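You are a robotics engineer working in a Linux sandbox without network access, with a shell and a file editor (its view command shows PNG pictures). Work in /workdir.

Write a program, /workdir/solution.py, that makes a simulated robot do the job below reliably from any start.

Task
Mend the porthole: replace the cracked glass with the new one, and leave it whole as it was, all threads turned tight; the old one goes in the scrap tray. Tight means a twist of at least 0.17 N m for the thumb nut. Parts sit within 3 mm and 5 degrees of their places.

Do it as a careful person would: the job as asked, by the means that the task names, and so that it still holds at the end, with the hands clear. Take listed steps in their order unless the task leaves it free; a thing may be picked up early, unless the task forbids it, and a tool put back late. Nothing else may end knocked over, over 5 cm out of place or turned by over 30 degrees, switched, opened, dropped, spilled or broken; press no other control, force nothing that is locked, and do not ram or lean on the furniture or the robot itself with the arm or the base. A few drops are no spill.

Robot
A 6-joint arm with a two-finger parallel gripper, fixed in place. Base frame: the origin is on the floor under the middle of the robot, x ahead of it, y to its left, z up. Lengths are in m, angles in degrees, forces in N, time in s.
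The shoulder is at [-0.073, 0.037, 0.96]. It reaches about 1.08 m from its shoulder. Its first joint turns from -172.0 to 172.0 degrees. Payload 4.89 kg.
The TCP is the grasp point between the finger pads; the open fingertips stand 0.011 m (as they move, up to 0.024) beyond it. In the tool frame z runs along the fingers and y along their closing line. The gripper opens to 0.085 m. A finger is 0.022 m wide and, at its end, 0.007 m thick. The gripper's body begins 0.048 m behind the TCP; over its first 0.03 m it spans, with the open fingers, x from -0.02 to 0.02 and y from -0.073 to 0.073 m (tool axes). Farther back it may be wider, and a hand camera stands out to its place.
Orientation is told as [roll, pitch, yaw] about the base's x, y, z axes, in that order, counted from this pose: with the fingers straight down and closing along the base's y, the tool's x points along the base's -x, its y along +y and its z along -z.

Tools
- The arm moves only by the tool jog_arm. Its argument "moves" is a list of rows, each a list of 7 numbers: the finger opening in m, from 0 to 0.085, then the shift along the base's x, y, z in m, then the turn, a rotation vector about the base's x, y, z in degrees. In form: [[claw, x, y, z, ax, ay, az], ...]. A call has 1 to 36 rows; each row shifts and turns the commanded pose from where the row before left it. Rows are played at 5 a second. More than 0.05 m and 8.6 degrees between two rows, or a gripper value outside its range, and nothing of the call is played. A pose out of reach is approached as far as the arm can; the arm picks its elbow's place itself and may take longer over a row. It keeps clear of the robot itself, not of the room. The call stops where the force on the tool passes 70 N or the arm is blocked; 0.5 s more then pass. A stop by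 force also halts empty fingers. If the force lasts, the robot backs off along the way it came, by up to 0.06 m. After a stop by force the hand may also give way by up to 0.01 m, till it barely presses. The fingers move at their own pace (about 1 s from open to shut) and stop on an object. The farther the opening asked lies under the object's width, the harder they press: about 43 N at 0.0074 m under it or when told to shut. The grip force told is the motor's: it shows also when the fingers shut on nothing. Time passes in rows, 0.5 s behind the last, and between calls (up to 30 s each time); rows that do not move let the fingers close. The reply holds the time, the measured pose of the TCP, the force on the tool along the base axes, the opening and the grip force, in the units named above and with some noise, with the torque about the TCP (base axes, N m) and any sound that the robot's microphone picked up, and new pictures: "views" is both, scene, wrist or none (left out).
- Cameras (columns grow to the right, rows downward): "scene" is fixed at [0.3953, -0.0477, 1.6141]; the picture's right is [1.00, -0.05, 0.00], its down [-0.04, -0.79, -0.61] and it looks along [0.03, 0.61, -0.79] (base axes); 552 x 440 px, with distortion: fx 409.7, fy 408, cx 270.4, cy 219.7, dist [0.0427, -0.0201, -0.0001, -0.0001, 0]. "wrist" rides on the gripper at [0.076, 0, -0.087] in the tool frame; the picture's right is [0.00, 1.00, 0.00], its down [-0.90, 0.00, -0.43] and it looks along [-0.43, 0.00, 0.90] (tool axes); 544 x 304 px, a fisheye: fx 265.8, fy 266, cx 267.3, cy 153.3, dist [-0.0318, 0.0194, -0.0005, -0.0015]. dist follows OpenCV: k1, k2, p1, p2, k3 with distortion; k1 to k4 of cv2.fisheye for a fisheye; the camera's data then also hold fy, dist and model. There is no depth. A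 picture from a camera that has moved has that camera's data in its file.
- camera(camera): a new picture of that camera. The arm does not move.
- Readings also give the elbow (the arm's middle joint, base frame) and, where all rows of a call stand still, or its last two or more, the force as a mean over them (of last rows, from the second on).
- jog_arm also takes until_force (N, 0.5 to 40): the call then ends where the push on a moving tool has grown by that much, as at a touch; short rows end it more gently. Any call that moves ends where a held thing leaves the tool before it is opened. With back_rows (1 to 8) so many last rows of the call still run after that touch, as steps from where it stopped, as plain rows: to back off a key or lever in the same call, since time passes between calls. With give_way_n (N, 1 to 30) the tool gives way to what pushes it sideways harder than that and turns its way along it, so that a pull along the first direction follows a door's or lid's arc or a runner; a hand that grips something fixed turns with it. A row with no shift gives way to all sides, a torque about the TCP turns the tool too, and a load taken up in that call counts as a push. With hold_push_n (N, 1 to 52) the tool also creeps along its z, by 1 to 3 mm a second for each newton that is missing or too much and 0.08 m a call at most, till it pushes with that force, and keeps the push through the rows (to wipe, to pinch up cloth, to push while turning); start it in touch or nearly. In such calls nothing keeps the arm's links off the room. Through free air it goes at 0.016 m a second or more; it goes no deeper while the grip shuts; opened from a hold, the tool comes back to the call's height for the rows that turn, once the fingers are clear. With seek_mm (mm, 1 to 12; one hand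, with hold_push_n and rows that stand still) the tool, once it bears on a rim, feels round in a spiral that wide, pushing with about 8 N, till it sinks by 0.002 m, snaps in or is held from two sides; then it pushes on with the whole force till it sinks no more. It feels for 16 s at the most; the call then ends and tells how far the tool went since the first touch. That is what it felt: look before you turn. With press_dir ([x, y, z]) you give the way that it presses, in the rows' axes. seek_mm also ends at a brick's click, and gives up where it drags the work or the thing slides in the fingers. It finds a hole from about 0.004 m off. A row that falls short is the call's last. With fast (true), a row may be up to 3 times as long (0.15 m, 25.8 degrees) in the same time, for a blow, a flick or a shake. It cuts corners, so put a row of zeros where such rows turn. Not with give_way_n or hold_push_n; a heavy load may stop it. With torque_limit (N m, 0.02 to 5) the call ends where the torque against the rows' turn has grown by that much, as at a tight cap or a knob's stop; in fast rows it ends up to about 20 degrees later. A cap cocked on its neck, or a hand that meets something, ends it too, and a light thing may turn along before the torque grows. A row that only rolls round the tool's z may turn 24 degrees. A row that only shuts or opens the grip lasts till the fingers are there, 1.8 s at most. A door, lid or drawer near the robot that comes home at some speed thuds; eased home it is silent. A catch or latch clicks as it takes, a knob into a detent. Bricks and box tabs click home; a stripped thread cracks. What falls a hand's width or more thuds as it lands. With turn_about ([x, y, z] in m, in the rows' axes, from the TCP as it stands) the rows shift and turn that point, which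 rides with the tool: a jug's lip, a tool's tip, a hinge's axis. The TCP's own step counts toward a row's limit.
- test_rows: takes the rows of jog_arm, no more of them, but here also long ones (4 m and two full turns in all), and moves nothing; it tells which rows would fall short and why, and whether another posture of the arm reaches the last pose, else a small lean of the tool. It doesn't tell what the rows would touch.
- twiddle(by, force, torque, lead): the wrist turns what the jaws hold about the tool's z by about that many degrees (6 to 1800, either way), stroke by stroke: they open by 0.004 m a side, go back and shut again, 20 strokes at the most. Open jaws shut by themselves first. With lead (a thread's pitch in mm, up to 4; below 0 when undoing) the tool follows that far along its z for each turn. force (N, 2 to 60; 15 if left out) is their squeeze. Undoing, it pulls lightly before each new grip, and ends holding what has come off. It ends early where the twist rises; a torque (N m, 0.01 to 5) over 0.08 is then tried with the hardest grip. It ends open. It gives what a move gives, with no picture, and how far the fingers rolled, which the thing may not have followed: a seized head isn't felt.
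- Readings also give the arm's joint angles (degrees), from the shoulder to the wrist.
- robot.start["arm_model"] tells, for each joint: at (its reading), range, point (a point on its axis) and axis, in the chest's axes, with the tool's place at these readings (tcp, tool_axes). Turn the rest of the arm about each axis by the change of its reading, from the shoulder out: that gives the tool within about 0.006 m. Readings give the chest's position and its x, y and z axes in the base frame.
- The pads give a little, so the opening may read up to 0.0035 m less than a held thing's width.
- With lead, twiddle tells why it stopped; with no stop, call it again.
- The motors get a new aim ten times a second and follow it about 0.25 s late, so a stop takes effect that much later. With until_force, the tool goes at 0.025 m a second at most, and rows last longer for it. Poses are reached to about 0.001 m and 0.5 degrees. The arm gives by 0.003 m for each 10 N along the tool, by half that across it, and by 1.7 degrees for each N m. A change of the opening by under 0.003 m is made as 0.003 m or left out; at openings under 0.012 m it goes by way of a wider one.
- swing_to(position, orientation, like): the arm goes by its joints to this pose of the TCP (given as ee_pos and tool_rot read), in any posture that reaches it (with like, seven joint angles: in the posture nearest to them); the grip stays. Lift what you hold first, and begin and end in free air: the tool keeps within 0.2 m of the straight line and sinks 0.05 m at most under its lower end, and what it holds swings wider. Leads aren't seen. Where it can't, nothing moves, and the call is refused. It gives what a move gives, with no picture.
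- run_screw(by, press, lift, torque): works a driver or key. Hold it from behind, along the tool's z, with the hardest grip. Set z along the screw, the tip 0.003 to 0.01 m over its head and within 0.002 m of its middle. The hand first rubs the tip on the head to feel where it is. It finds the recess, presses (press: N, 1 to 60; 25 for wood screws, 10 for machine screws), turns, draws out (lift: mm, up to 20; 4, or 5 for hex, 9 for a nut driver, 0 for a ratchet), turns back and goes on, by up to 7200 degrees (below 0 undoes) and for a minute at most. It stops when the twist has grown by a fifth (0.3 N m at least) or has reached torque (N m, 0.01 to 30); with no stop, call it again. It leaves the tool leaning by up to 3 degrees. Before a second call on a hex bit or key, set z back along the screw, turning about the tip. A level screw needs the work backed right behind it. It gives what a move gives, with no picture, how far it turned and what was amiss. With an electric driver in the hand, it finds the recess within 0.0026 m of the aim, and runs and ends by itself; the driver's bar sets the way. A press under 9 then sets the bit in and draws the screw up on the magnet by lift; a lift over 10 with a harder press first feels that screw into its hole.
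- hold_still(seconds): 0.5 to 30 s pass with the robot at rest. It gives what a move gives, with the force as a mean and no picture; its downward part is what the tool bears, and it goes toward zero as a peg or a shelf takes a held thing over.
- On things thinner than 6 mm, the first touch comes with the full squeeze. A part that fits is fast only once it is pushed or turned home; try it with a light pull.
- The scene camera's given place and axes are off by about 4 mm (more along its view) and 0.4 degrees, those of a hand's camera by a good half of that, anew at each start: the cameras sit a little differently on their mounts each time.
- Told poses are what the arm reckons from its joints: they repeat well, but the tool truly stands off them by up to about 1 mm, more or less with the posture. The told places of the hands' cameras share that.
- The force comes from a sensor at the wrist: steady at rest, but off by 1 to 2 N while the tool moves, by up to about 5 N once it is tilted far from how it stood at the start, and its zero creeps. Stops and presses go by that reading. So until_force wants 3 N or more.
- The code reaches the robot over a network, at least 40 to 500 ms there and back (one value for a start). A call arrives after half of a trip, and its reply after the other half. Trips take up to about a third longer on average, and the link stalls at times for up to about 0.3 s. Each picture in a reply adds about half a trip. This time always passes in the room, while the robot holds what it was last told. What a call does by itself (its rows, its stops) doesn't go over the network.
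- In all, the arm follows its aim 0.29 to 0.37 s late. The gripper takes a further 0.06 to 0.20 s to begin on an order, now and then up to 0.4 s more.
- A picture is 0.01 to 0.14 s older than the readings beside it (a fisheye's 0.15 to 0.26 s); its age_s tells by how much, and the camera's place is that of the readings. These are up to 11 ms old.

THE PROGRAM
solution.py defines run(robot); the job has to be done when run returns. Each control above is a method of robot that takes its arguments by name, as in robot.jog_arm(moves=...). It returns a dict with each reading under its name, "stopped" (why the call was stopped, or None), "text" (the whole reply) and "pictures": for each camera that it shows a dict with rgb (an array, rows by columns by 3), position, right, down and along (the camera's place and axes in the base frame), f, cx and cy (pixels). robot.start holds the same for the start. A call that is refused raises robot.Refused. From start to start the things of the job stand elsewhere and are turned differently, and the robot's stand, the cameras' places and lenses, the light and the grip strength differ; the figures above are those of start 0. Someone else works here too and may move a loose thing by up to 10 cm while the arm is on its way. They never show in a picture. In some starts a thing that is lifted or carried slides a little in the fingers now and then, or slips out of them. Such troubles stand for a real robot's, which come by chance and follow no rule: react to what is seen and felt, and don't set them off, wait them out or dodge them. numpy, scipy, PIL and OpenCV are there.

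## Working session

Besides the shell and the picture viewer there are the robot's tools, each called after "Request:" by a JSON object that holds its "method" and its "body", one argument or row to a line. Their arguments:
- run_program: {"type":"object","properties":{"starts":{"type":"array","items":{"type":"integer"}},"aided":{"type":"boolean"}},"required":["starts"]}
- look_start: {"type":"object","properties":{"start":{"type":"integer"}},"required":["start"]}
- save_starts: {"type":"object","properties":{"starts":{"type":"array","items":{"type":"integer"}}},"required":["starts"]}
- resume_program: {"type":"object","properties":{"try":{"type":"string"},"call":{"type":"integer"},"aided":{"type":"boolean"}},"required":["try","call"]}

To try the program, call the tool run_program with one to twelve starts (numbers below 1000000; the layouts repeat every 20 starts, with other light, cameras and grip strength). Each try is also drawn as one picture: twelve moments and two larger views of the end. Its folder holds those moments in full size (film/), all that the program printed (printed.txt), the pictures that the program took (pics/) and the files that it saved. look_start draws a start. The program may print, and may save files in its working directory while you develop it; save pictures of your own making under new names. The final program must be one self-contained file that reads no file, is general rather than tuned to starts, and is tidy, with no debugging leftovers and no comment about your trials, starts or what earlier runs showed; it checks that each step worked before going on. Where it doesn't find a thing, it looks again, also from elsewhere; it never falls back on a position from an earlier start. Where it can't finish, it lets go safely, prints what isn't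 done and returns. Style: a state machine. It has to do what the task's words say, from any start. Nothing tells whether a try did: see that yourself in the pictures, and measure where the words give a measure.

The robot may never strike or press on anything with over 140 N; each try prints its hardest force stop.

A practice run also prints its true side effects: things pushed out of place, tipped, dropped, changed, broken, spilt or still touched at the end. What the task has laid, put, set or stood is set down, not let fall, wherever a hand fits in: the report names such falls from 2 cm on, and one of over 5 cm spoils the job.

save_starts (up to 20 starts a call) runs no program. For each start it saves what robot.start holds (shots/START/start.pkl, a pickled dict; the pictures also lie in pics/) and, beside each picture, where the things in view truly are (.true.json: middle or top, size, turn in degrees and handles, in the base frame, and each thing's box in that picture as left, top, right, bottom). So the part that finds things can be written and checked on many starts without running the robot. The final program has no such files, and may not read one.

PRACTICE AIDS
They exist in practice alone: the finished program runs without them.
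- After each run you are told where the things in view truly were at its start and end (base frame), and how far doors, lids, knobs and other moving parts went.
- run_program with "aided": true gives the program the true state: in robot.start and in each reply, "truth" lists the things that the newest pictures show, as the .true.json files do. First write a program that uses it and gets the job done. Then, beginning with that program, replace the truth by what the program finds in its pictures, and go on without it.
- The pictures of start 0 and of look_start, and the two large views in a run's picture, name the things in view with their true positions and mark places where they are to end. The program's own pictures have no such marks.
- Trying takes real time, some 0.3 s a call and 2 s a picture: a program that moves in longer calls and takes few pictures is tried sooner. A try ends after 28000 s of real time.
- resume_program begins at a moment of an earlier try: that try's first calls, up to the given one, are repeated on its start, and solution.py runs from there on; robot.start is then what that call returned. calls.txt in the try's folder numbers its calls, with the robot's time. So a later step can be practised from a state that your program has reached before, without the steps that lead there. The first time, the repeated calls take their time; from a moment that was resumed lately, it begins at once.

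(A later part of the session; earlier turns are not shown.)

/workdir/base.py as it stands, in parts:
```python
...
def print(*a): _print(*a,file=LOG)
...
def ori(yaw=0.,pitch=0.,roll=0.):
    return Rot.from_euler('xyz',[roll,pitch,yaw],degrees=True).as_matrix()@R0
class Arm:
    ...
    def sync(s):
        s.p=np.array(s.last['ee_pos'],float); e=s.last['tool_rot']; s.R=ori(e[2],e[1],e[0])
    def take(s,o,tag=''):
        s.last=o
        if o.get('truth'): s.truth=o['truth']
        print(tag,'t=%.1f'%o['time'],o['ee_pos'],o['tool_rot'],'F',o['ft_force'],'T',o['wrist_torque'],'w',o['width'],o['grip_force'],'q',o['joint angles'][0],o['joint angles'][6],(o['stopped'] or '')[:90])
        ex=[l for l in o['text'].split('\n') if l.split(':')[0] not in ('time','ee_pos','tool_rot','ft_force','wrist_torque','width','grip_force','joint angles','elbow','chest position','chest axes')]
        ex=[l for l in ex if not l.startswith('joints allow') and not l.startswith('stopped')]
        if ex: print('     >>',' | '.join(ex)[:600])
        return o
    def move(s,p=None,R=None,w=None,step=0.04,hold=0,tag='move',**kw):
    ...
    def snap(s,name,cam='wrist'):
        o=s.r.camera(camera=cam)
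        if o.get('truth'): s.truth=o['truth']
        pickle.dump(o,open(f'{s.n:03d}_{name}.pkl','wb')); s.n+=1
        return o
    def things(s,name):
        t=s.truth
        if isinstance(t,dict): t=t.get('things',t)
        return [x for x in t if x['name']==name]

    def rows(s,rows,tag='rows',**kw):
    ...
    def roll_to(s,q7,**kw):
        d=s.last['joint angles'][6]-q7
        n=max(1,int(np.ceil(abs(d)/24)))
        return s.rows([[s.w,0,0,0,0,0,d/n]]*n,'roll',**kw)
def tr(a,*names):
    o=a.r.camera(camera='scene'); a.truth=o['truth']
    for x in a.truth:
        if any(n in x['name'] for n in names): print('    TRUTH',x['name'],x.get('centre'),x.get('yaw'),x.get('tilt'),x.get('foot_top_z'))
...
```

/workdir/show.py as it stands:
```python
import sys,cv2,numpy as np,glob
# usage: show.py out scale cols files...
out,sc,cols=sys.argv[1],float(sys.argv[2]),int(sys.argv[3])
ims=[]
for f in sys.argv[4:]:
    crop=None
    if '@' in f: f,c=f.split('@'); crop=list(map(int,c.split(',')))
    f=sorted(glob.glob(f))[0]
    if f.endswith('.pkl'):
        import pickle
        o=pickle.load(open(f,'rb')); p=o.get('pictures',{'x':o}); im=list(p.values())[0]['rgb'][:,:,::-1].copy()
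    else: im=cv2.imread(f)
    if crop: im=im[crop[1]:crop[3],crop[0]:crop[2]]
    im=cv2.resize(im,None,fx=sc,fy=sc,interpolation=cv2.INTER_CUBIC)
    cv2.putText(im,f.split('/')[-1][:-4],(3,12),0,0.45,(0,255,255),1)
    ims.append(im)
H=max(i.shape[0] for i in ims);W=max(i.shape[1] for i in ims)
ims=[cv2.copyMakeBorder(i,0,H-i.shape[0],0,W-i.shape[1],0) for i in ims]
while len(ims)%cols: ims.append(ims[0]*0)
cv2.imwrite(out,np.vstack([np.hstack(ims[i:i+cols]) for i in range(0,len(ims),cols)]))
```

View /workdir/v/a.png

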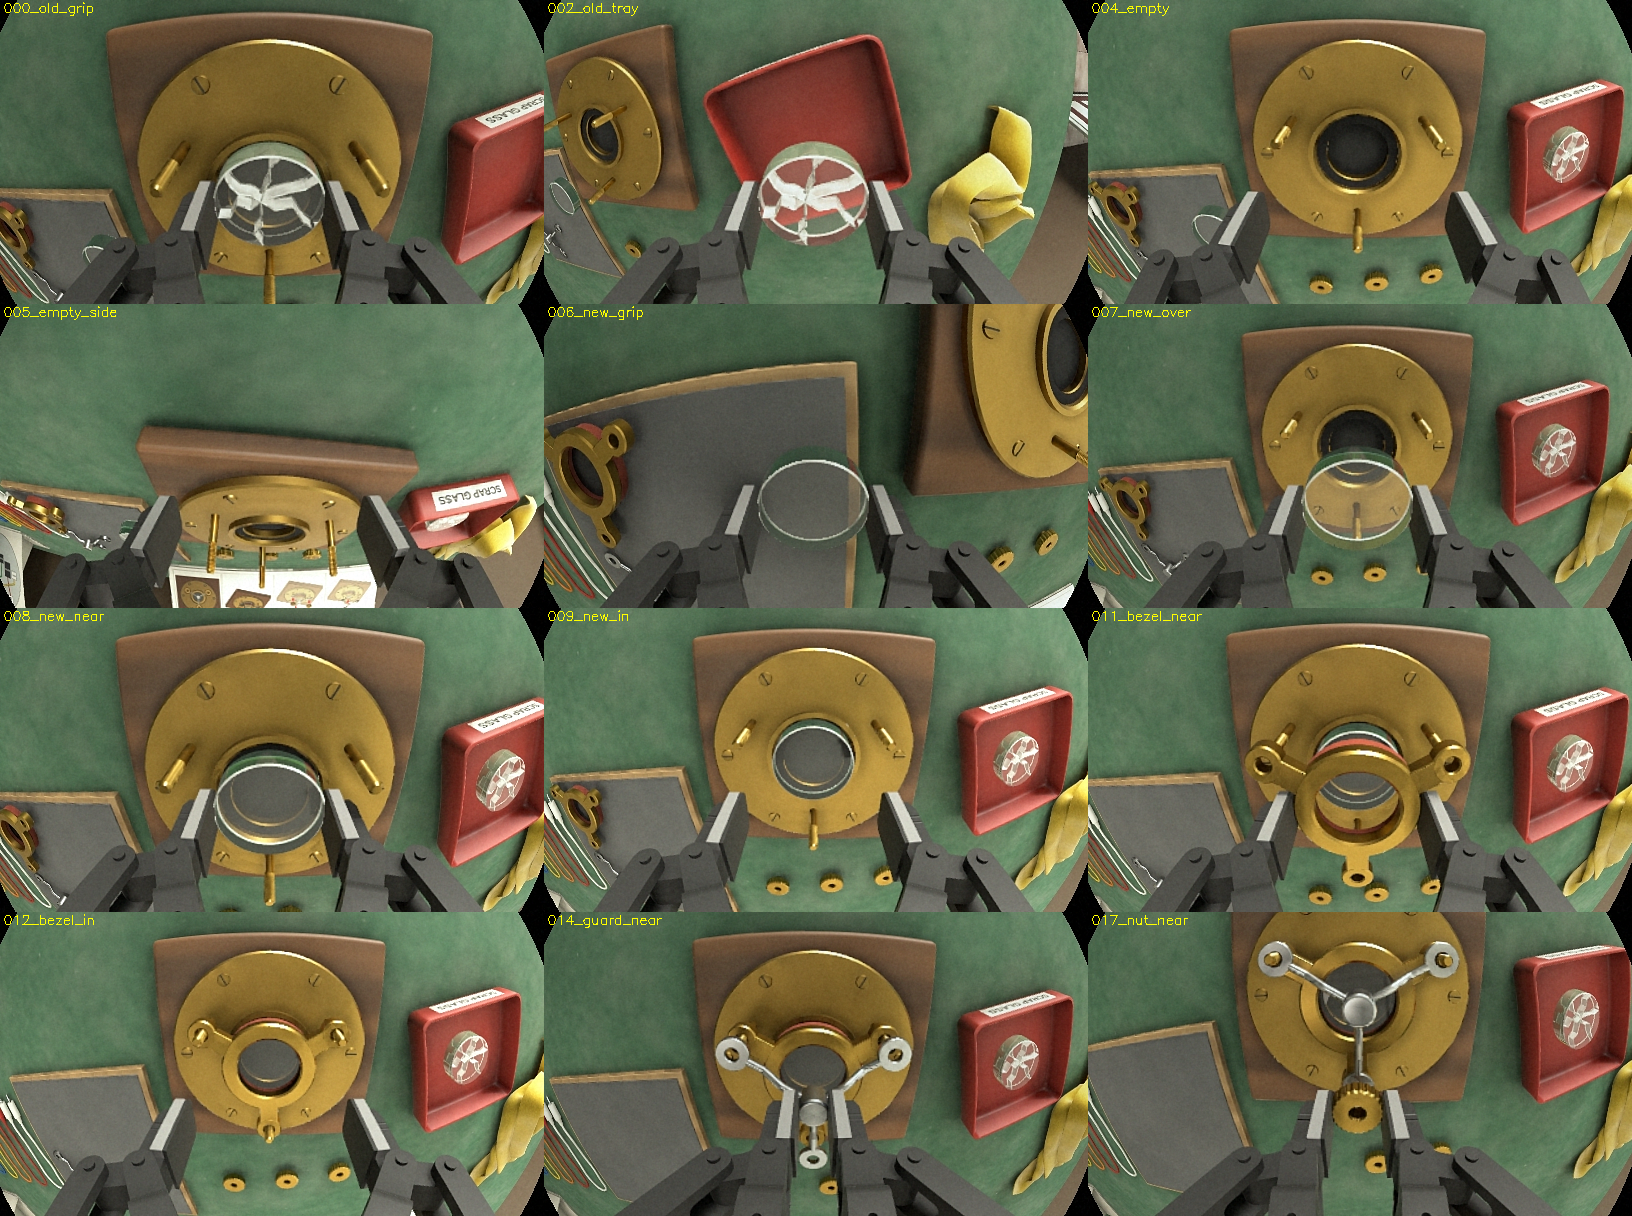

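View /workdir/runs/006_start0/film.png

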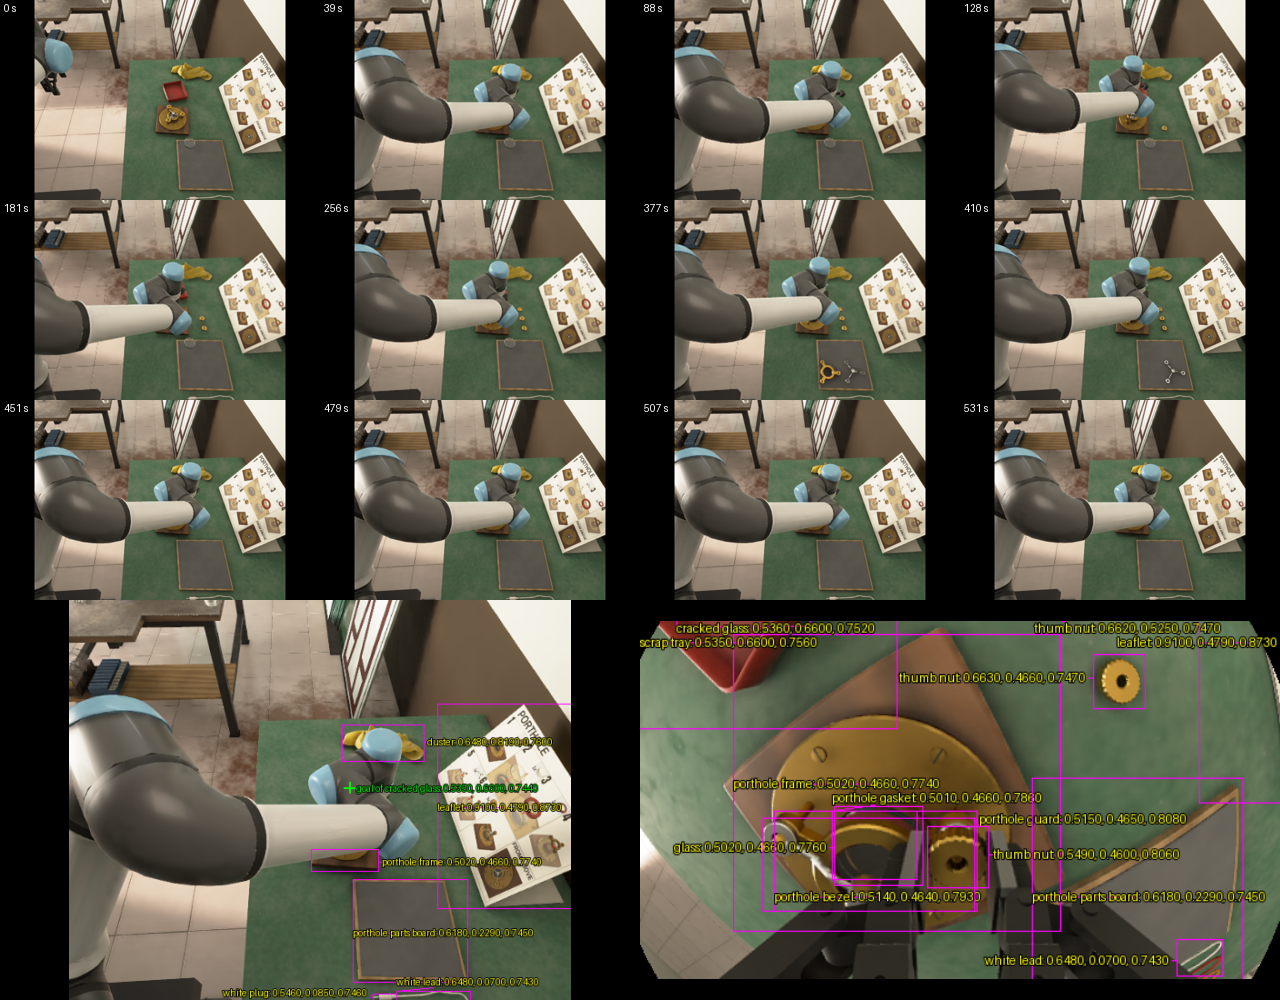

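```bash
cd /workdir; cat > e6.py <<'E'
def prof(a,step,n,stop=9,w=0.0):
    out=[]
    for k in range(n):
        o=a.r.jog_arm(moves=[[w,0,0,0,0,0,step]]); a.last=o
        out.append('%.0f:%.2f'%(o['tool_rot'][2],o['wrist_torque'][2]))
        x=[l for l in o['text'].split('\n') if 'sound' in l or 'heard' in l or 'crack' in l]
        if x: out.append(str(x))
        if abs(o['wrist_torque'][2])>stop: break
    a.sync(); print('PROF',' '.join(out))
def nt(a,n):
    o=a.r.camera(camera='wrist')
    for x in o['truth']:
        if (x['name']=='thumb nut' and np.linalg.norm(np.array(x['centre'])-n)<0.02) or x['name'] in('porthole gasket','porthole frame'): print('   TRUTH',x['name'],x['centre'],x['yaw'],x['tilt'],x['foot_top_z'])
def over(a,n,q,z=0.831):
    a.rows([[0.034,0,0,0,0,0,0]],'open'); a.move([a.p[0],a.p[1],0.86]); a.move([n[0],n[1],0.86]); a.roll_to(q); a.move([n[0],n[1],z],step=0.02)
def run(robot):
    a=Arm(robot)
    f=a.things('porthole frame')[0]; c=np.array(f['centre'])
    nuts=[np.array(x['centre']) for x in a.things('thumb nut')]
    var=0 if c[0]<0.51 else 1 if c[0]<0.54 else 2
    a.move([c[0],c[1],0.87],w=0.034)
    if var==0:
        n=nuts[0]; over(a,n,60); a.rows([[0,0,0,0,0,0,0]],'grip')
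        prof(a,2,10); prof(a,10,8); nt(a,n); prof(a,-10,5,0.1); prof(a,-3,30,0.3); nt(a,n); prof(a,-3,30,1.2); nt(a,n)
        a.rows([[0.034,0,0,0,0,0,0]],'open'); a.move([n[0],n[1],0.87]); a.move([c[0]-0.13,c[1],0.87],R=ori(0),w=0); a.move([c[0]-0.13,c[1],0.775])
        a.move([c[0]-0.085,c[1],0.775],step=0.003,until_force=25,tag='pushframe'); tr(a,'frame')
    else:
        for n in nuts:
            over(a,n,166); a.rows([[0.0,0,0,0,0,0,0]]+[[0.0,0,0,0.00006,0,0,23.8]]*14,'stroke'); nt(a,n)
        for n in nuts:
            over(a,n,-166,0.832); a.rows([[0.0,0,0,0,0,0,0]]+[[0.0,0,0,-0.00006,0,0,-23.8]]*11,'stroke'); nt(a,n)
            over(a,n,-100)
            if var==1:
                a.rows([[0,0,0,0,0,0,0]],'grip'); prof(a,-6,42,0.25); nt(a,n)
            else:
                o=a.take(robot.twiddle(by=540,force=20,torque=0.25,lead=1.0),'tw'); print(o['text'][-300:]); a.sync(); nt(a,n)
        for n in nuts:
            over(a,n,0); a.rows([[0,0,0,0,0,0,0]],'grip'); prof(a,-2,20,0.25); nt(a,n)
E
cat base.py e6.py > solution.py
```

```text
(no output)
```

Request:
{"method": "run_program", "body": {
  "starts": [0,1,2],
  "aided": true
}}

```text
start 0: the program ran to its end; ended at 94 s after 84 calls; force stops 0; side effects: ph frame is still touched; picture: runs/007_start0/film.png
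truly, at the start (base frame, m): porthole frame middle [0.502, 0.466, 0.774], turned -97.0 degrees; glass middle [0.572, 0.324, 0.758], turned -171.0 degrees; porthole gasket middle [0.502, 0.466, 0.783], turned -97.0 degrees; porthole bezel middle [0.514, 0.464, 0.792], turned -97.0 degrees; porthole guard middle [0.514, 0.464, 0.806], turned -97.0 degrees; thumb nut middle [0.549, 0.46, 0.807], turned -97.0 degrees; thumb nut middle [0.484, 0.509, 0.807], turned -97.0 degrees; thumb nut middle [0.474, 0.428, 0.807], turned -97.0 degrees; cracked glass middle [0.502, 0.466, 0.776], turned -97.0 degrees; scrap top [0.535, 0.66, 0.744], turned -78.0 degrees
truly, at the end (base frame, m): porthole frame middle [0.511, 0.466, 0.774], turned -97.0 degrees; glass middle [0.572, 0.324, 0.758], turned -171.0 degrees; porthole gasket middle [0.511, 0.466, 0.783], turned -97.0 degrees; porthole bezel middle [0.522, 0.464, 0.792], turned -97.0 degrees; porthole guard middle [0.522, 0.464, 0.806], turned -97.0 degrees; thumb nut middle [0.557, 0.46, 0.807], turned -97.0 degrees; thumb nut middle [0.492, 0.509, 0.807], turned -97.0 degrees; cracked glass middle [0.511, 0.466, 0.776], turned -97.0 degrees; scrap top [0.535, 0.66, 0.744], turned -78.0 degrees; scrap tray middle [0.535, 0.66, 0.756], turned -78.0 degrees; porthole parts board middle [0.618, 0.229, 0.745], turned -93.0 degrees; white plug middle [0.546, 0.085, 0.746], turned -90.0 degrees; duster middle [0.648, 0.819, 0.76], its own corners [[0.53, 0.824, 0.741], [0.651, 0.878, 0.741], [0.76, 0.739, 0.765], [0.728, 0.833, 0.758]], 21% lying open; white plug middle [0.546, 0.055, 0.746], turned -90.0 degrees

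start 1: the program ran to its end; ended at 191 s after 119 calls; force stops 0; side effects: ph nut3 is still touched; picture: runs/007_start1/film.png
truly, at the start (base frame, m): porthole frame middle [0.531, 0.366, 0.774], turned -84.0 degrees; glass middle [0.69, 0.198, 0.758], turned -148.0 degrees; porthole gasket middle [0.531, 0.366, 0.783], turned -84.0 degrees; porthole bezel middle [0.543, 0.367, 0.792], turned -84.0 degrees; porthole guard middle [0.543, 0.367, 0.806], turned -84.0 degrees; thumb nut middle [0.578, 0.371, 0.807], turned -84.0 degrees; thumb nut middle [0.504, 0.405, 0.807], turned -84.0 degrees; thumb nut middle [0.512, 0.324, 0.807], turned -84.0 degrees; cracked glass middle [0.531, 0.366, 0.776], turned -84.0 degrees; scrap top [0.621, 0.577, 0.744], turned -106.0 degrees; porthole parts board middle [0.691, 0.132, 0.745], turned -92.0 degrees; scrap tray middle [0.621, 0.577, 0.756], turned -106.0 degrees
truly, at the end (base frame, m): porthole frame middle [0.531, 0.366, 0.774], turned -84.0 degrees; glass middle [0.69, 0.198, 0.758], turned -148.0 degrees; porthole gasket middle [0.532, 0.366, 0.783], turned -84.0 degrees; porthole bezel middle [0.544, 0.368, 0.792], turned -84.0 degrees; porthole guard middle [0.543, 0.368, 0.806], turned -83.0 degrees; thumb nut middle [0.578, 0.371, 0.807], turned -81.0 degrees; thumb nut middle [0.504, 0.405, 0.807], turned -78.0 degrees; thumb nut middle [0.512, 0.324, 0.807], turned -73.0 degrees; cracked glass middle [0.532, 0.366, 0.776], turned -84.0 degrees; scrap top [0.621, 0.577, 0.744], turned -106.0 degrees; porthole parts board middle [0.691, 0.132, 0.745], turned -92.0 degrees; scrap tray middle [0.621, 0.577, 0.756], turned -106.0 degrees; white plug middle [0.596, -0.015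, 0.746], turned -90.0 degrees; white plug middle [0.596, -0.045, 0.746], turned -90.0 degrees; white lead middle [0.698, -0.03, 0.743]; leaflet middle [0.948, 0.351, 0.873], turned -89.0 degrees

start 2: the program ran to its end; ended at 213 s after 92 calls; force stops 0; side effects: ph nut3 is still touched; picture: runs/007_start2/film.png
truly, at the start (base frame, m): porthole frame middle [0.573, 0.47, 0.774], turned -78.0 degrees; glass middle [0.557, 0.308, 0.755], turned -69.0 degrees; porthole gasket middle [0.573, 0.47, 0.783], turned -78.0 degrees; porthole bezel middle [0.585, 0.473, 0.792], turned -78.0 degrees; porthole guard middle [0.585, 0.473, 0.806], turned -78.0 degrees; thumb nut middle [0.619, 0.48, 0.807], turned -78.0 degrees; thumb nut middle [0.542, 0.505, 0.807], turned -78.0 degrees; thumb nut middle [0.559, 0.426, 0.807], turned -78.0 degrees; cracked glass middle [0.573, 0.47, 0.776], turned -78.0 degrees; scrap top [0.672, 0.661, 0.744], turned -96.0 degrees
truly, at the end (base frame, m): porthole frame middle [0.573, 0.47, 0.774], turned -78.0 degrees; glass middle [0.557, 0.308, 0.755], turned -69.0 degrees; porthole gasket middle [0.573, 0.47, 0.783], turned -77.0 degrees; porthole bezel middle [0.585, 0.473, 0.792], turned -77.0 degrees; porthole guard middle [0.585, 0.473, 0.806], turned -77.0 degrees; thumb nut middle [0.619, 0.48, 0.807], turned -76.0 degrees; thumb nut middle [0.541, 0.505, 0.807], turned -78.0 degrees; thumb nut middle [0.559, 0.426, 0.807], turned -69.0 degrees; cracked glass middle [0.573, 0.47, 0.776], turned -77.0 degrees; scrap top [0.672, 0.661, 0.744], turned -96.0 degrees; porthole parts board middle [0.675, 0.23, 0.745], turned -90.0 degrees; scrap tray middle [0.672, 0.661, 0.756], turned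 -96.0 degrees; white plug middle [0.596, 0.085, 0.746], turned -90.0 degrees; white plug middle [0.596, 0.055, 0.746], turned -90.0 degrees; leaflet middle [0.949, 0.459, 0.873], turned -94.0 degrees; white lead middle [0.698, 0.07, 0.743]
```

```bash
cd /workdir; for d in $(ls -d runs/* | tail -3); do echo $d; egrep  'PROF|TRUTH|^tw|pushframe|rolled|stopped' $d/log.txt | cut -c1-600 | grep -v 'frame .*-\(84\|78\).0 0' ; done
```

```text
runs/007_start0
PROF -26:-0.10 -25:-0.17 -23:-0.25 -21:-0.26 -19:-0.24 -17:-0.26 -15:-0.22 -13:-0.20 -11:-0.18 -8:-0.17
PROF 2:-0.07 12:-0.02 22:-0.03 31:-0.01 42:-0.01 52:-0.02 62:-0.02 72:-0.02
   TRUTH porthole frame [0.502, 0.466, 0.774] -97.0 0 [0.74, 0.809]
   TRUTH porthole gasket [0.502, 0.466, 0.783] -97.0 0 [0.779, 0.788]
   TRUTH thumb nut [0.549, 0.46, 0.808] -3.0 0 [0.801, 0.815]
PROF 62:0.03 52:0.03 42:0.03 32:0.03 22:0.04
PROF 19:0.03 16:0.04 13:0.03 10:0.03 7:0.03 4:0.06 1:0.09 -2:0.11 -5:0.14 -8:0.18 -11:0.21 -14:0.24 -17:0.28 -20:0.28 -23:0.33
   TRUTH porthole frame [0.502, 0.466, 0.774] -97.0 0 [0.74, 0.809]
   TRUTH porthole gasket [0.502, 0.466, 0.783] -97.0 0 [0.779, 0.787]
   TRUTH thumb nut [0.549, 0.46, 0.807] -97.0 0 [0.8, 0.814]
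PROF -25:0.47 -28:0.45 -31:0.45 -35:0.37 -38:0.32 -41:0.27 -44:0.22 -47:0.15 -50:0.20 -53:0.35 -55:0.48 -58:0.48 -62:0.41 -64:0.38 -68:0.31 -71:0.25 -74:0.20 -77:0.15 -80:0.19 -83:0.34 -86:0.48 -88:0.50 -92:0.43 -94:0.39 -98:0.33 -101:0.26 -104:0.20 -107:0.13 -110:0.20 -112:0.33
   TRUTH porthole frame [0.502, 0.466, 0.774] -97.0 0 [0.74, 0.809]
   TRUTH porthole gasket [0.502, 0.466, 0.783] -97.0 0 [0.779, 0.787]
   TRUTH thumb nut [0.549, 0.46, 0.807] -97.0 0 [0.8, 0.814]
pushframe t=93.7 [0.4134, 0.4655, 0.776] [0.1, 0.4, -0.9] F [-9.6, 0.0, 2.4] T [0.01, 0.16, -0.06] w 0.0 31.4 q 39.4 40.2 
    TRUTH porthole frame [0.511, 0.466, 0.774] -97.0 0 [0.74, 0.809]
runs/007_start1
   TRUTH porthole gasket [0.531, 0.366, 0.783] -84.0 0 [0.779, 0.788]
   TRUTH thumb nut [0.578, 0.371, 0.808] -124.0 0 [0.801, 0.815]
   TRUTH porthole gasket [0.532, 0.366, 0.784] -85.0 0 [0.779, 0.788]
   TRUTH thumb nut [0.504, 0.405, 0.808] -117.0 0 [0.801, 0.815]
   TRUTH porthole gasket [0.532, 0.367, 0.783] -85.0 0 [0.779, 0.787]
   TRUTH thumb nut [0.512, 0.324, 0.808] -111.0 0 [0.801, 0.815]
   TRUTH porthole gasket [0.532, 0.367, 0.783] -85.0 0 [0.779, 0.787]
   TRUTH thumb nut [0.578, 0.371, 0.808] -26.0 0 [0.801, 0.815]
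PROF 117:0.04 111:0.03 106:0.03 99:0.03 93:0.05 88:0.08 82:0.16 76:0.19 70:0.26
   TRUTH porthole gasket [0.532, 0.367, 0.783] -85.0 0 [0.779, 0.787]
   TRUTH thumb nut [0.578, 0.371, 0.807] -79.0 0 [0.8, 0.814]
   TRUTH porthole gasket [0.532, 0.366, 0.783] -84.0 0 [0.779, 0.787]
   TRUTH thumb nut [0.504, 0.405, 0.808] -20.0 0 [0.8, 0.815]
PROF 123:0.04 117:0.04 111:0.03 105:0.03 99:0.05 93:0.04 87:0.09 82:0.16 76:0.23 69:0.21 63:0.08 58:0.26
   TRUTH porthole gasket [0.532, 0.366, 0.783] -84.0 0 [0.779, 0.788]
   TRUTH thumb nut [0.504, 0.405, 0.807] -78.0 0 [0.8, 0.814]
   TRUTH porthole gasket [0.532, 0.366, 0.783] -84.0 0 [0.779, 0.788]
   TRUTH thumb nut [0.512, 0.324, 0.808] -13.0 0 [0.801, 0.815]
PROF 116:0.05 110:0.08 104:0.06 98:0.04 92:0.05 85:0.05 80:0.04 74:0.11 68:0.18 62:0.27
   TRUTH porthole gasket [0.532, 0.366, 0.783] -84.0 0 [0.779, 0.787]
   TRUTH thumb nut [0.512, 0.324, 0.807] -72.0 0 [0.8, 0.814]
PROF 22:0.27
   TRUTH porthole gasket [0.532, 0.366, 0.783] -84.0 0 [0.779, 0.787]
   TRUTH thumb nut [0.578, 0.371, 0.807] -81.0 0 [0.8, 0.814]
PROF 28:0.26
   TRUTH porthole gasket [0.532, 0.366, 0.783] -84.0 0 [0.779, 0.787]
   TRUTH thumb nut [0.504, 0.405, 0.807] -78.0 0 [0.8, 0.814]
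PROF 21:0.26
   TRUTH porthole gasket [0.532, 0.366, 0.783] -84.0 0 [0.779, 0.787]
   TRUTH thumb nut [0.512, 0.324, 0.807] -73.0 0 [0.8, 0.814]
runs/007_start2
   TRUTH porthole gasket [0.573, 0.47, 0.783] -78.0 0 [0.779, 0.788]
   TRUTH thumb nut [0.619, 0.48, 0.808] -118.0 0 [0.801, 0.815]
   TRUTH porthole gasket [0.573, 0.47, 0.784] -78.0 0 [0.779, 0.788]
   TRUTH thumb nut [0.542, 0.505, 0.808] -112.0 0 [0.801, 0.815]
   TRUTH porthole gasket [0.573, 0.471, 0.783] -78.0 0 [0.779, 0.787]
   TRUTH thumb nut [0.559, 0.426, 0.808] -119.0 0 [0.801, 0.815]
   TRUTH porthole gasket [0.573, 0.471, 0.783] -78.0 0 [0.779, 0.787]
   TRUTH thumb nut [0.619, 0.48, 0.808] -20.0 0 [0.801, 0.815]
tw t=83.2 [0.6192, 0.4807, 0.8318] [0.0, -0.1, 119.9] F [0.8, 0.4, -0.1] T [-0.06, 0.11, 0.0] w 0.0372 0.1 q 30.2 -89.7 the twist at the wrist rose to the torque asked for
     >> mean force: [0.7, 0.5, -0.19] | fingers rolled: 43.0 | strokes: 2
fingers rolled: 43.0
stopped: the twist at the wrist rose to the torque asked for
   TRUTH porthole gasket [0.573, 0.471, 0.783] -78.0 0 [0.779, 0.788]
   TRUTH thumb nut [0.619, 0.48, 0.807] -76.0 0 [0.8, 0.814]
   TRUTH porthole gasket [0.573, 0.47, 0.783] -78.0 0 [0.779, 0.788]
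   TRUTH thumb nut [0.542, 0.505, 0.808] -14.0 0 [0.801, 0.815]
tw t=134.9 [0.5422, 0.5053, 0.83] [0.1, 0.0, 55.3] F [0.4, 0.3, 0.0] T [-0.05, 0.05, 0.0] w 0.0376 0.0 q 35.3 -20.1 the twist at the wrist rose to the torque asked for
     >> mean force: [0.33, 0.24, -0.03] | fingers rolled: 251.0 | strokes: 4
fingers rolled: 251.0
stopped: the twist at the wrist rose to the torque asked for
   TRUTH porthole gasket [0.573, 0.47, 0.783] -78.0 0 [0.779, 0.788]
   TRUTH thumb nut [0.541, 0.505, 0.807] -78.0 0 [0.8, 0.814]
   TRUTH porthole gasket [0.573, 0.47, 0.783] -77.0 0 [0.779, 0.787]
   TRUTH thumb nut [0.559, 0.426, 0.808] -21.0 0 [0.8, 0.815]
tw t=173.0 [0.5588, 0.4256, 0.8307] [0.0, -0.1, 128.0] F [0.0, 0.6, 0.0] T [-0.08, 0.0, 0.0] w 0.0372 0.1 q 28.6 -99.4 the twist at the wrist rose to the torque asked for
     >> mean force: [-0.05, 0.5, -0.17] | fingers rolled: 38.0 | strokes: 2
fingers rolled: 38.0
stopped: the twist at the wrist rose to the torque asked for
   TRUTH porthole gasket [0.573, 0.47, 0.783] -77.0 0 [0.779, 0.787]
   TRUTH thumb nut [0.559, 0.426, 0.807] -67.0 0 [0.8, 0.814]
PROF 29:0.29
   TRUTH porthole gasket [0.573, 0.47, 0.783] -77.0 0 [0.779, 0.787]
   TRUTH thumb nut [0.619, 0.48, 0.807] -76.0 0 [0.8, 0.814]
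PROF 34:0.16 32:0.09 30:0.14 28:0.23 26:0.31
   TRUTH porthole gasket [0.573, 0.47, 0.783] -77.0 0 [0.779, 0.787]
   TRUTH thumb nut [0.541, 0.505, 0.807] -78.0 0 [0.8, 0.814]
PROF 27:0.28
   TRUTH porthole gasket [0.573, 0.47, 0.783] -77.0 0 [0.779, 0.787]
   TRUTH thumb nut [0.559, 0.426, 0.807] -69.0 0 [0.8, 0.814]
```

```bash
cd /workdir; python3 show.py v/a.png 0.6 5 $(for s in 6 7 8 9 10 11 12 13 14 15 16 17 18 19; do echo shots/$s/pics/000_scene.png; done)
```

```text
(no output)
```

View /workdir/v/a.png

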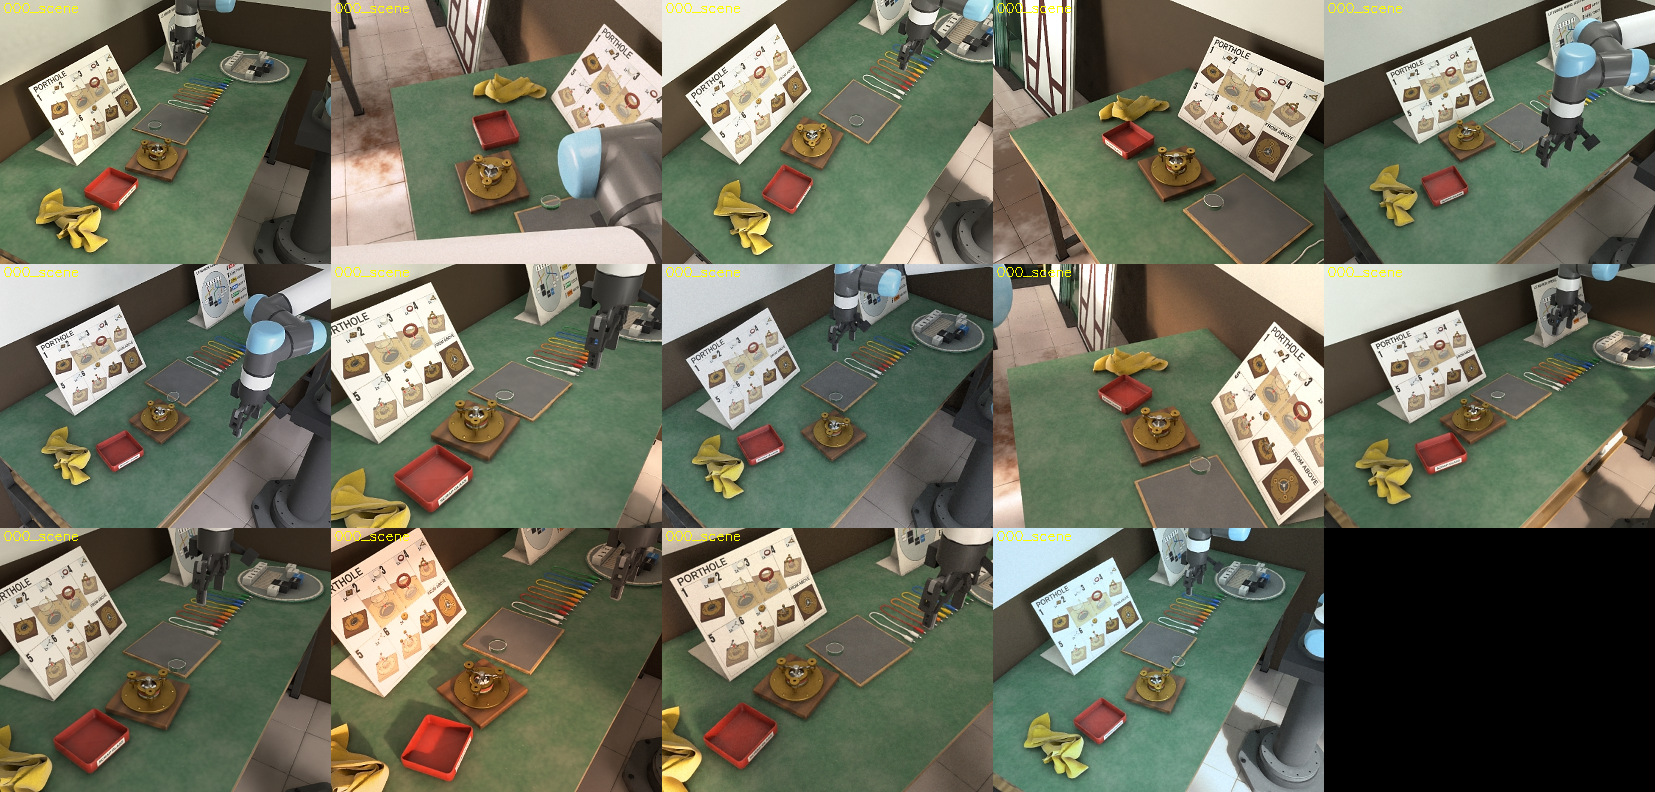

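```bash
cd /workdir; cat > e7.py <<'E'
def look(a,p,yaw=0,pitch=0,name='look',w=None):
    a.move(p,R=ori(yaw,pitch),hold=1,w=w); o=a.snap(name); return o
def near(a,name,p):
    t=a.things(name)
    if not t: print('MISSING',name); return None
    x=min(t,key=lambda x:np.linalg.norm(np.array(x['centre'][:2])-p[:2])); c=np.array(x['centre']); y=x['yaw']+90
    if name in('porthole bezel','porthole guard'): c=c-0.01175*np.array([np.cos(np.radians(y)),np.sin(np.radians(y)),0])
    if np.linalg.norm(c[:2]-p[:2])>0.004: print('MOVED',name,p,c,x)
    return c,y
def U(y): return np.array([np.cos(np.radians(y)),np.sin(np.radians(y)),0])
def at(p,z): return np.array([p[0],p[1],z])
def lay(a,xy,z,wopen,name):
    a.snap(name+'_held'); a.move(at(xy,0.86),hold=1); a.snap(name+'_held'); a.move(at(xy,z+0.006),step=0.03)
    a.move(at(xy,z-0.006),step=0.002,until_force=3,tag='down'); a.rows([[wopen,0,0,0,0,0,0]],'open'); a.move(at(xy,0.86))
def find(a,name,p,yaw):
    a.move(at(a.p,0.87)); look(a,at(p,0.90),yaw,name=name.split()[-1]+'_far',w=0.085); p,y=near(a,name,p)
    look(a,at(p,0.81),yaw,name=name.split()[-1]+'_near'); return near(a,name,p)
def frame(a,c,yaw):
    a.move(at(a.p,0.87)); look(a,at(c,0.86),yaw,name='frame',w=0.085); return near(a,'porthole frame',c)
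def run(robot):
    a=Arm(robot)
    f=a.things('porthole frame')[0]; c=np.array(f['centre']); yaw=f['yaw']+90
    G=a.things('glass')[0]; g=np.array(G['centre']); tray=np.array(a.things('scrap')[0]['top'])
    look(a,[c[0]-0.02,c[1],1.06],0,15,'survey')
    board=a.things('porthole parts board')[0]['centre']
    look(a,[c[0],c[1],0.93],0,0,'cal')
    for y in (-90,0,90,179): look(a,[c[0],c[1],0.86],y,0,'cal')
    a.roll_to(30)
    look(a,at(g,0.92),0,0,'glass')
    for y in (-70,70,0): look(a,at(g,0.85),y,0,'glass')
    look(a,at(g,0.81),0,0,'glass'); a.move(at(g,0.9))
    look(a,at(tray,0.9),0,0,'tray')
    if G['tilt']>0: return
    spots=[]
    def spot(r):
        best=None
        for x in np.arange(0.40+r,0.79-r,0.005):
            for y in np.arange(c[1]-0.35,c[1]+0.25,0.005):
                p=np.array([x,y])
                if np.max(np.abs(p-c[:2]))<0.105+r or np.max(np.abs(p-board[:2]))<0.125+r or np.linalg.norm(p-tray[:2])<0.09+r: continue
                if any(np.linalg.norm(p-q)<r+s for q,s in spots): continue
                d=np.linalg.norm(p-c[:2])
                if best is None or d<best[0]: best=(d,p)
        spots.append((best[1],r)); return best[1]
    pb=spot(0.055); pg=spot(0.055); pn=[spot(0.028) for i in range(3)]
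    print('SPOTS',spots)
    for i in range(3):
        c,yaw=frame(a,c,yaw); n=c+0.047*U(yaw+120*i)
        a.move(at(n,0.86),w=0.034); a.roll_to(166); a.move(at(n,0.831),step=0.02)
        for k in range(9):
            a.rows([[0.016,0,0,0,0,0,0]]+[[0.016,0,0,0.000066,0,0,23.8]]*14,'stroke%d'%k)
            if k>=6:
                o=a.move(a.p+[0,0,0.004],step=0.002,until_force=5,tag='pull')
                if not o['stopped']: break
            a.rows([[0.032,0,0,0,0,0,0]]+[[0.032,0,0,0,0,0,-23.8]]*14,'back')
        a.move(at(a.p,0.86),step=0.02); a.roll_to(30); lay(a,pn[i],0.771,0.04,'nut')
    c,yaw=frame(a,c,yaw)
    a.move(at(c,0.86),R=ori(yaw),w=0.03); a.move(at(c,0.833),step=0.02); a.rows([[0.0,0,0,0,0,0,0]],'grip'); a.snap('guard_grip')
    a.move(at(c,0.848),step=0.003,until_force=8); a.move(at(c,0.87)); lay(a,pg,0.777,0.035,'guard')
    c,yaw=frame(a,c,yaw); p=c+0.002*U(yaw)
    a.move(at(p,0.86),R=ori(yaw),w=0.072); a.move(at(p,0.808),step=0.02); a.rows([[0.05,0,0,0,0,0,0]],'grip'); a.snap('bezel_grip')
    a.move(at(p,0.84),step=0.003,until_force=8,tag='lift'); a.move(at(p,0.86)); lay(a,pb,0.769,0.072,'bezel')
    c,yaw=frame(a,c,yaw)
    k,_=near(a,'porthole gasket',pb) or (pb,0)
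    if np.linalg.norm(k[:2]-pb)>0.01: print('GASKET STAYED'); return
    a.move(at(c,0.86),R=ori(yaw),w=0.066); a.move(at(c,0.797),step=0.02); a.rows([[0.043,0,0,0,0,0,0]],'grip'); a.move(at(c,0.86),step=0.02)
    lay(a,tray,0.773,0.064,'old')
    c,yaw=frame(a,c,yaw)
    g,_=find(a,'glass',g,yaw)
    a.move(at(g,0.81),w=0.07); a.move(at(g,g[2]+0.0207),step=0.02); a.rows([[0.043,0,0,0,0,0,0]],'grip'); a.snap('new_grip')
    a.move(at(g,0.86)); a.move(at(c,0.86),hold=1); a.snap('new_held'); a.move(at(c,0.806),hold=1); a.snap('new_held')
    a.move(at(c,0.790),step=0.001,until_force=5,tag='down'); a.rows([[0.064,0,0,0,0,0,0]],'open')
    c,yaw=frame(a,c,yaw)
    b,by=find(a,'porthole bezel',pb,yaw); p=b+0.002*U(by)
    a.move(at(p,0.81),w=0.072,R=ori(by)); a.move(at(p,0.769),step=0.02); a.rows([[0.05,0,0,0,0,0,0]],'grip'); a.snap('bezel_grip')
    a.move(at(p,0.86)); p=c+0.002*U(yaw); a.move(at(p,0.86),R=ori(yaw)); a.move(at(p,0.836),hold=1); a.snap('bezel_held')
    a.move(at(p,0.802),step=0.002,until_force=5,tag='down'); a.move(a.p-[0,0,0.006],step=0.001,until_force=12,tag='push')
    a.rows([[0.072,0,0,0,0,0,0]],'open')
    c,yaw=frame(a,c,yaw)
    b,by=find(a,'porthole guard',pg,yaw)
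    a.move(at(b,0.81),w=0.03,R=ori(by)); a.move(at(b,0.777),step=0.02); a.rows([[0.0,0,0,0,0,0,0]],'grip'); a.snap('guard_grip')
    a.move(at(b,0.87)); a.move(at(c,0.87),R=ori(yaw)); a.move(at(c,0.851),hold=1); a.snap('guard_held')
    a.move(at(c,0.828),step=0.002,until_force=5,tag='down'); a.rows([[0.03,0,0,0,0,0,0]],'open')
    def show(tag):
        o=a.snap(tag)
        print('TRUTH',tag,[(x['name'][-5:],x['centre'],x['yaw'],x['tilt']) for x in o['truth'] if x['name'] in('porthole gasket','thumb nut') and x['centre'][2]>0.77])
    for i in range(3):
        c,yaw=frame(a,c,yaw); s=c+0.047*U(yaw+120*i)
        n,_=find(a,'thumb nut',pn[i],0)
        a.move(at(n,0.81),w=0.04); a.move(at(n,0.771),step=0.02); a.rows([[0.016,0,0,0,0,0,0]],'grip'); a.snap('nut_grip')
        a.move(at(n,0.86)); a.move(at(s,0.86)); a.roll_to(-166); a.move(at(s,0.843),hold=1); a.snap('nut_held')
        a.move(at(s,0.832),step=0.001,until_force=4,tag='down'); z=a.p[2]
        for k in range(6):
            a.rows([[0.016,*(at(s,z-0.0005-0.000926*k)-a.p),0,0,0]]+[[0.016,0,0,-0.000066,0,0,-23.8]]*14,'stroke%d'%k,torque_limit=0.15)
            if k==0: show('first')
            if k<5: a.rows([[0.032,0,0,0,0,0,0]]+[[0.032,0,0,0,0,0,(a.last['joint angles'][6]+166)/14]]*14,'back')
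        show('six'); a.rows([[0.034,0,0,0,0,0,0]],'open')
    for r in range(3):
      for i in range(3):
        c,yaw=frame(a,c,yaw); s=c+0.047*U(yaw+120*i)
        a.move(at(s,0.86),w=0.034); a.roll_to(-166); a.move(at(s,0.8315),step=0.02)
        o=a.rows([[0.016,0,0,0,0,0,0]]+[[0.016,0,0,-0.00003,0,0,-10]]*33,'round%d'%r,torque_limit=0.15); show('round'); a.take(robot.hold_still(seconds=0.5))
        a.rows([[0.034,0,0,0,0,0,0]],'open')
      if o['stopped']: break
    frame(a,c,yaw); show('end')
E
cat base.py e7.py > solution.py
```

```text
(no output)
```

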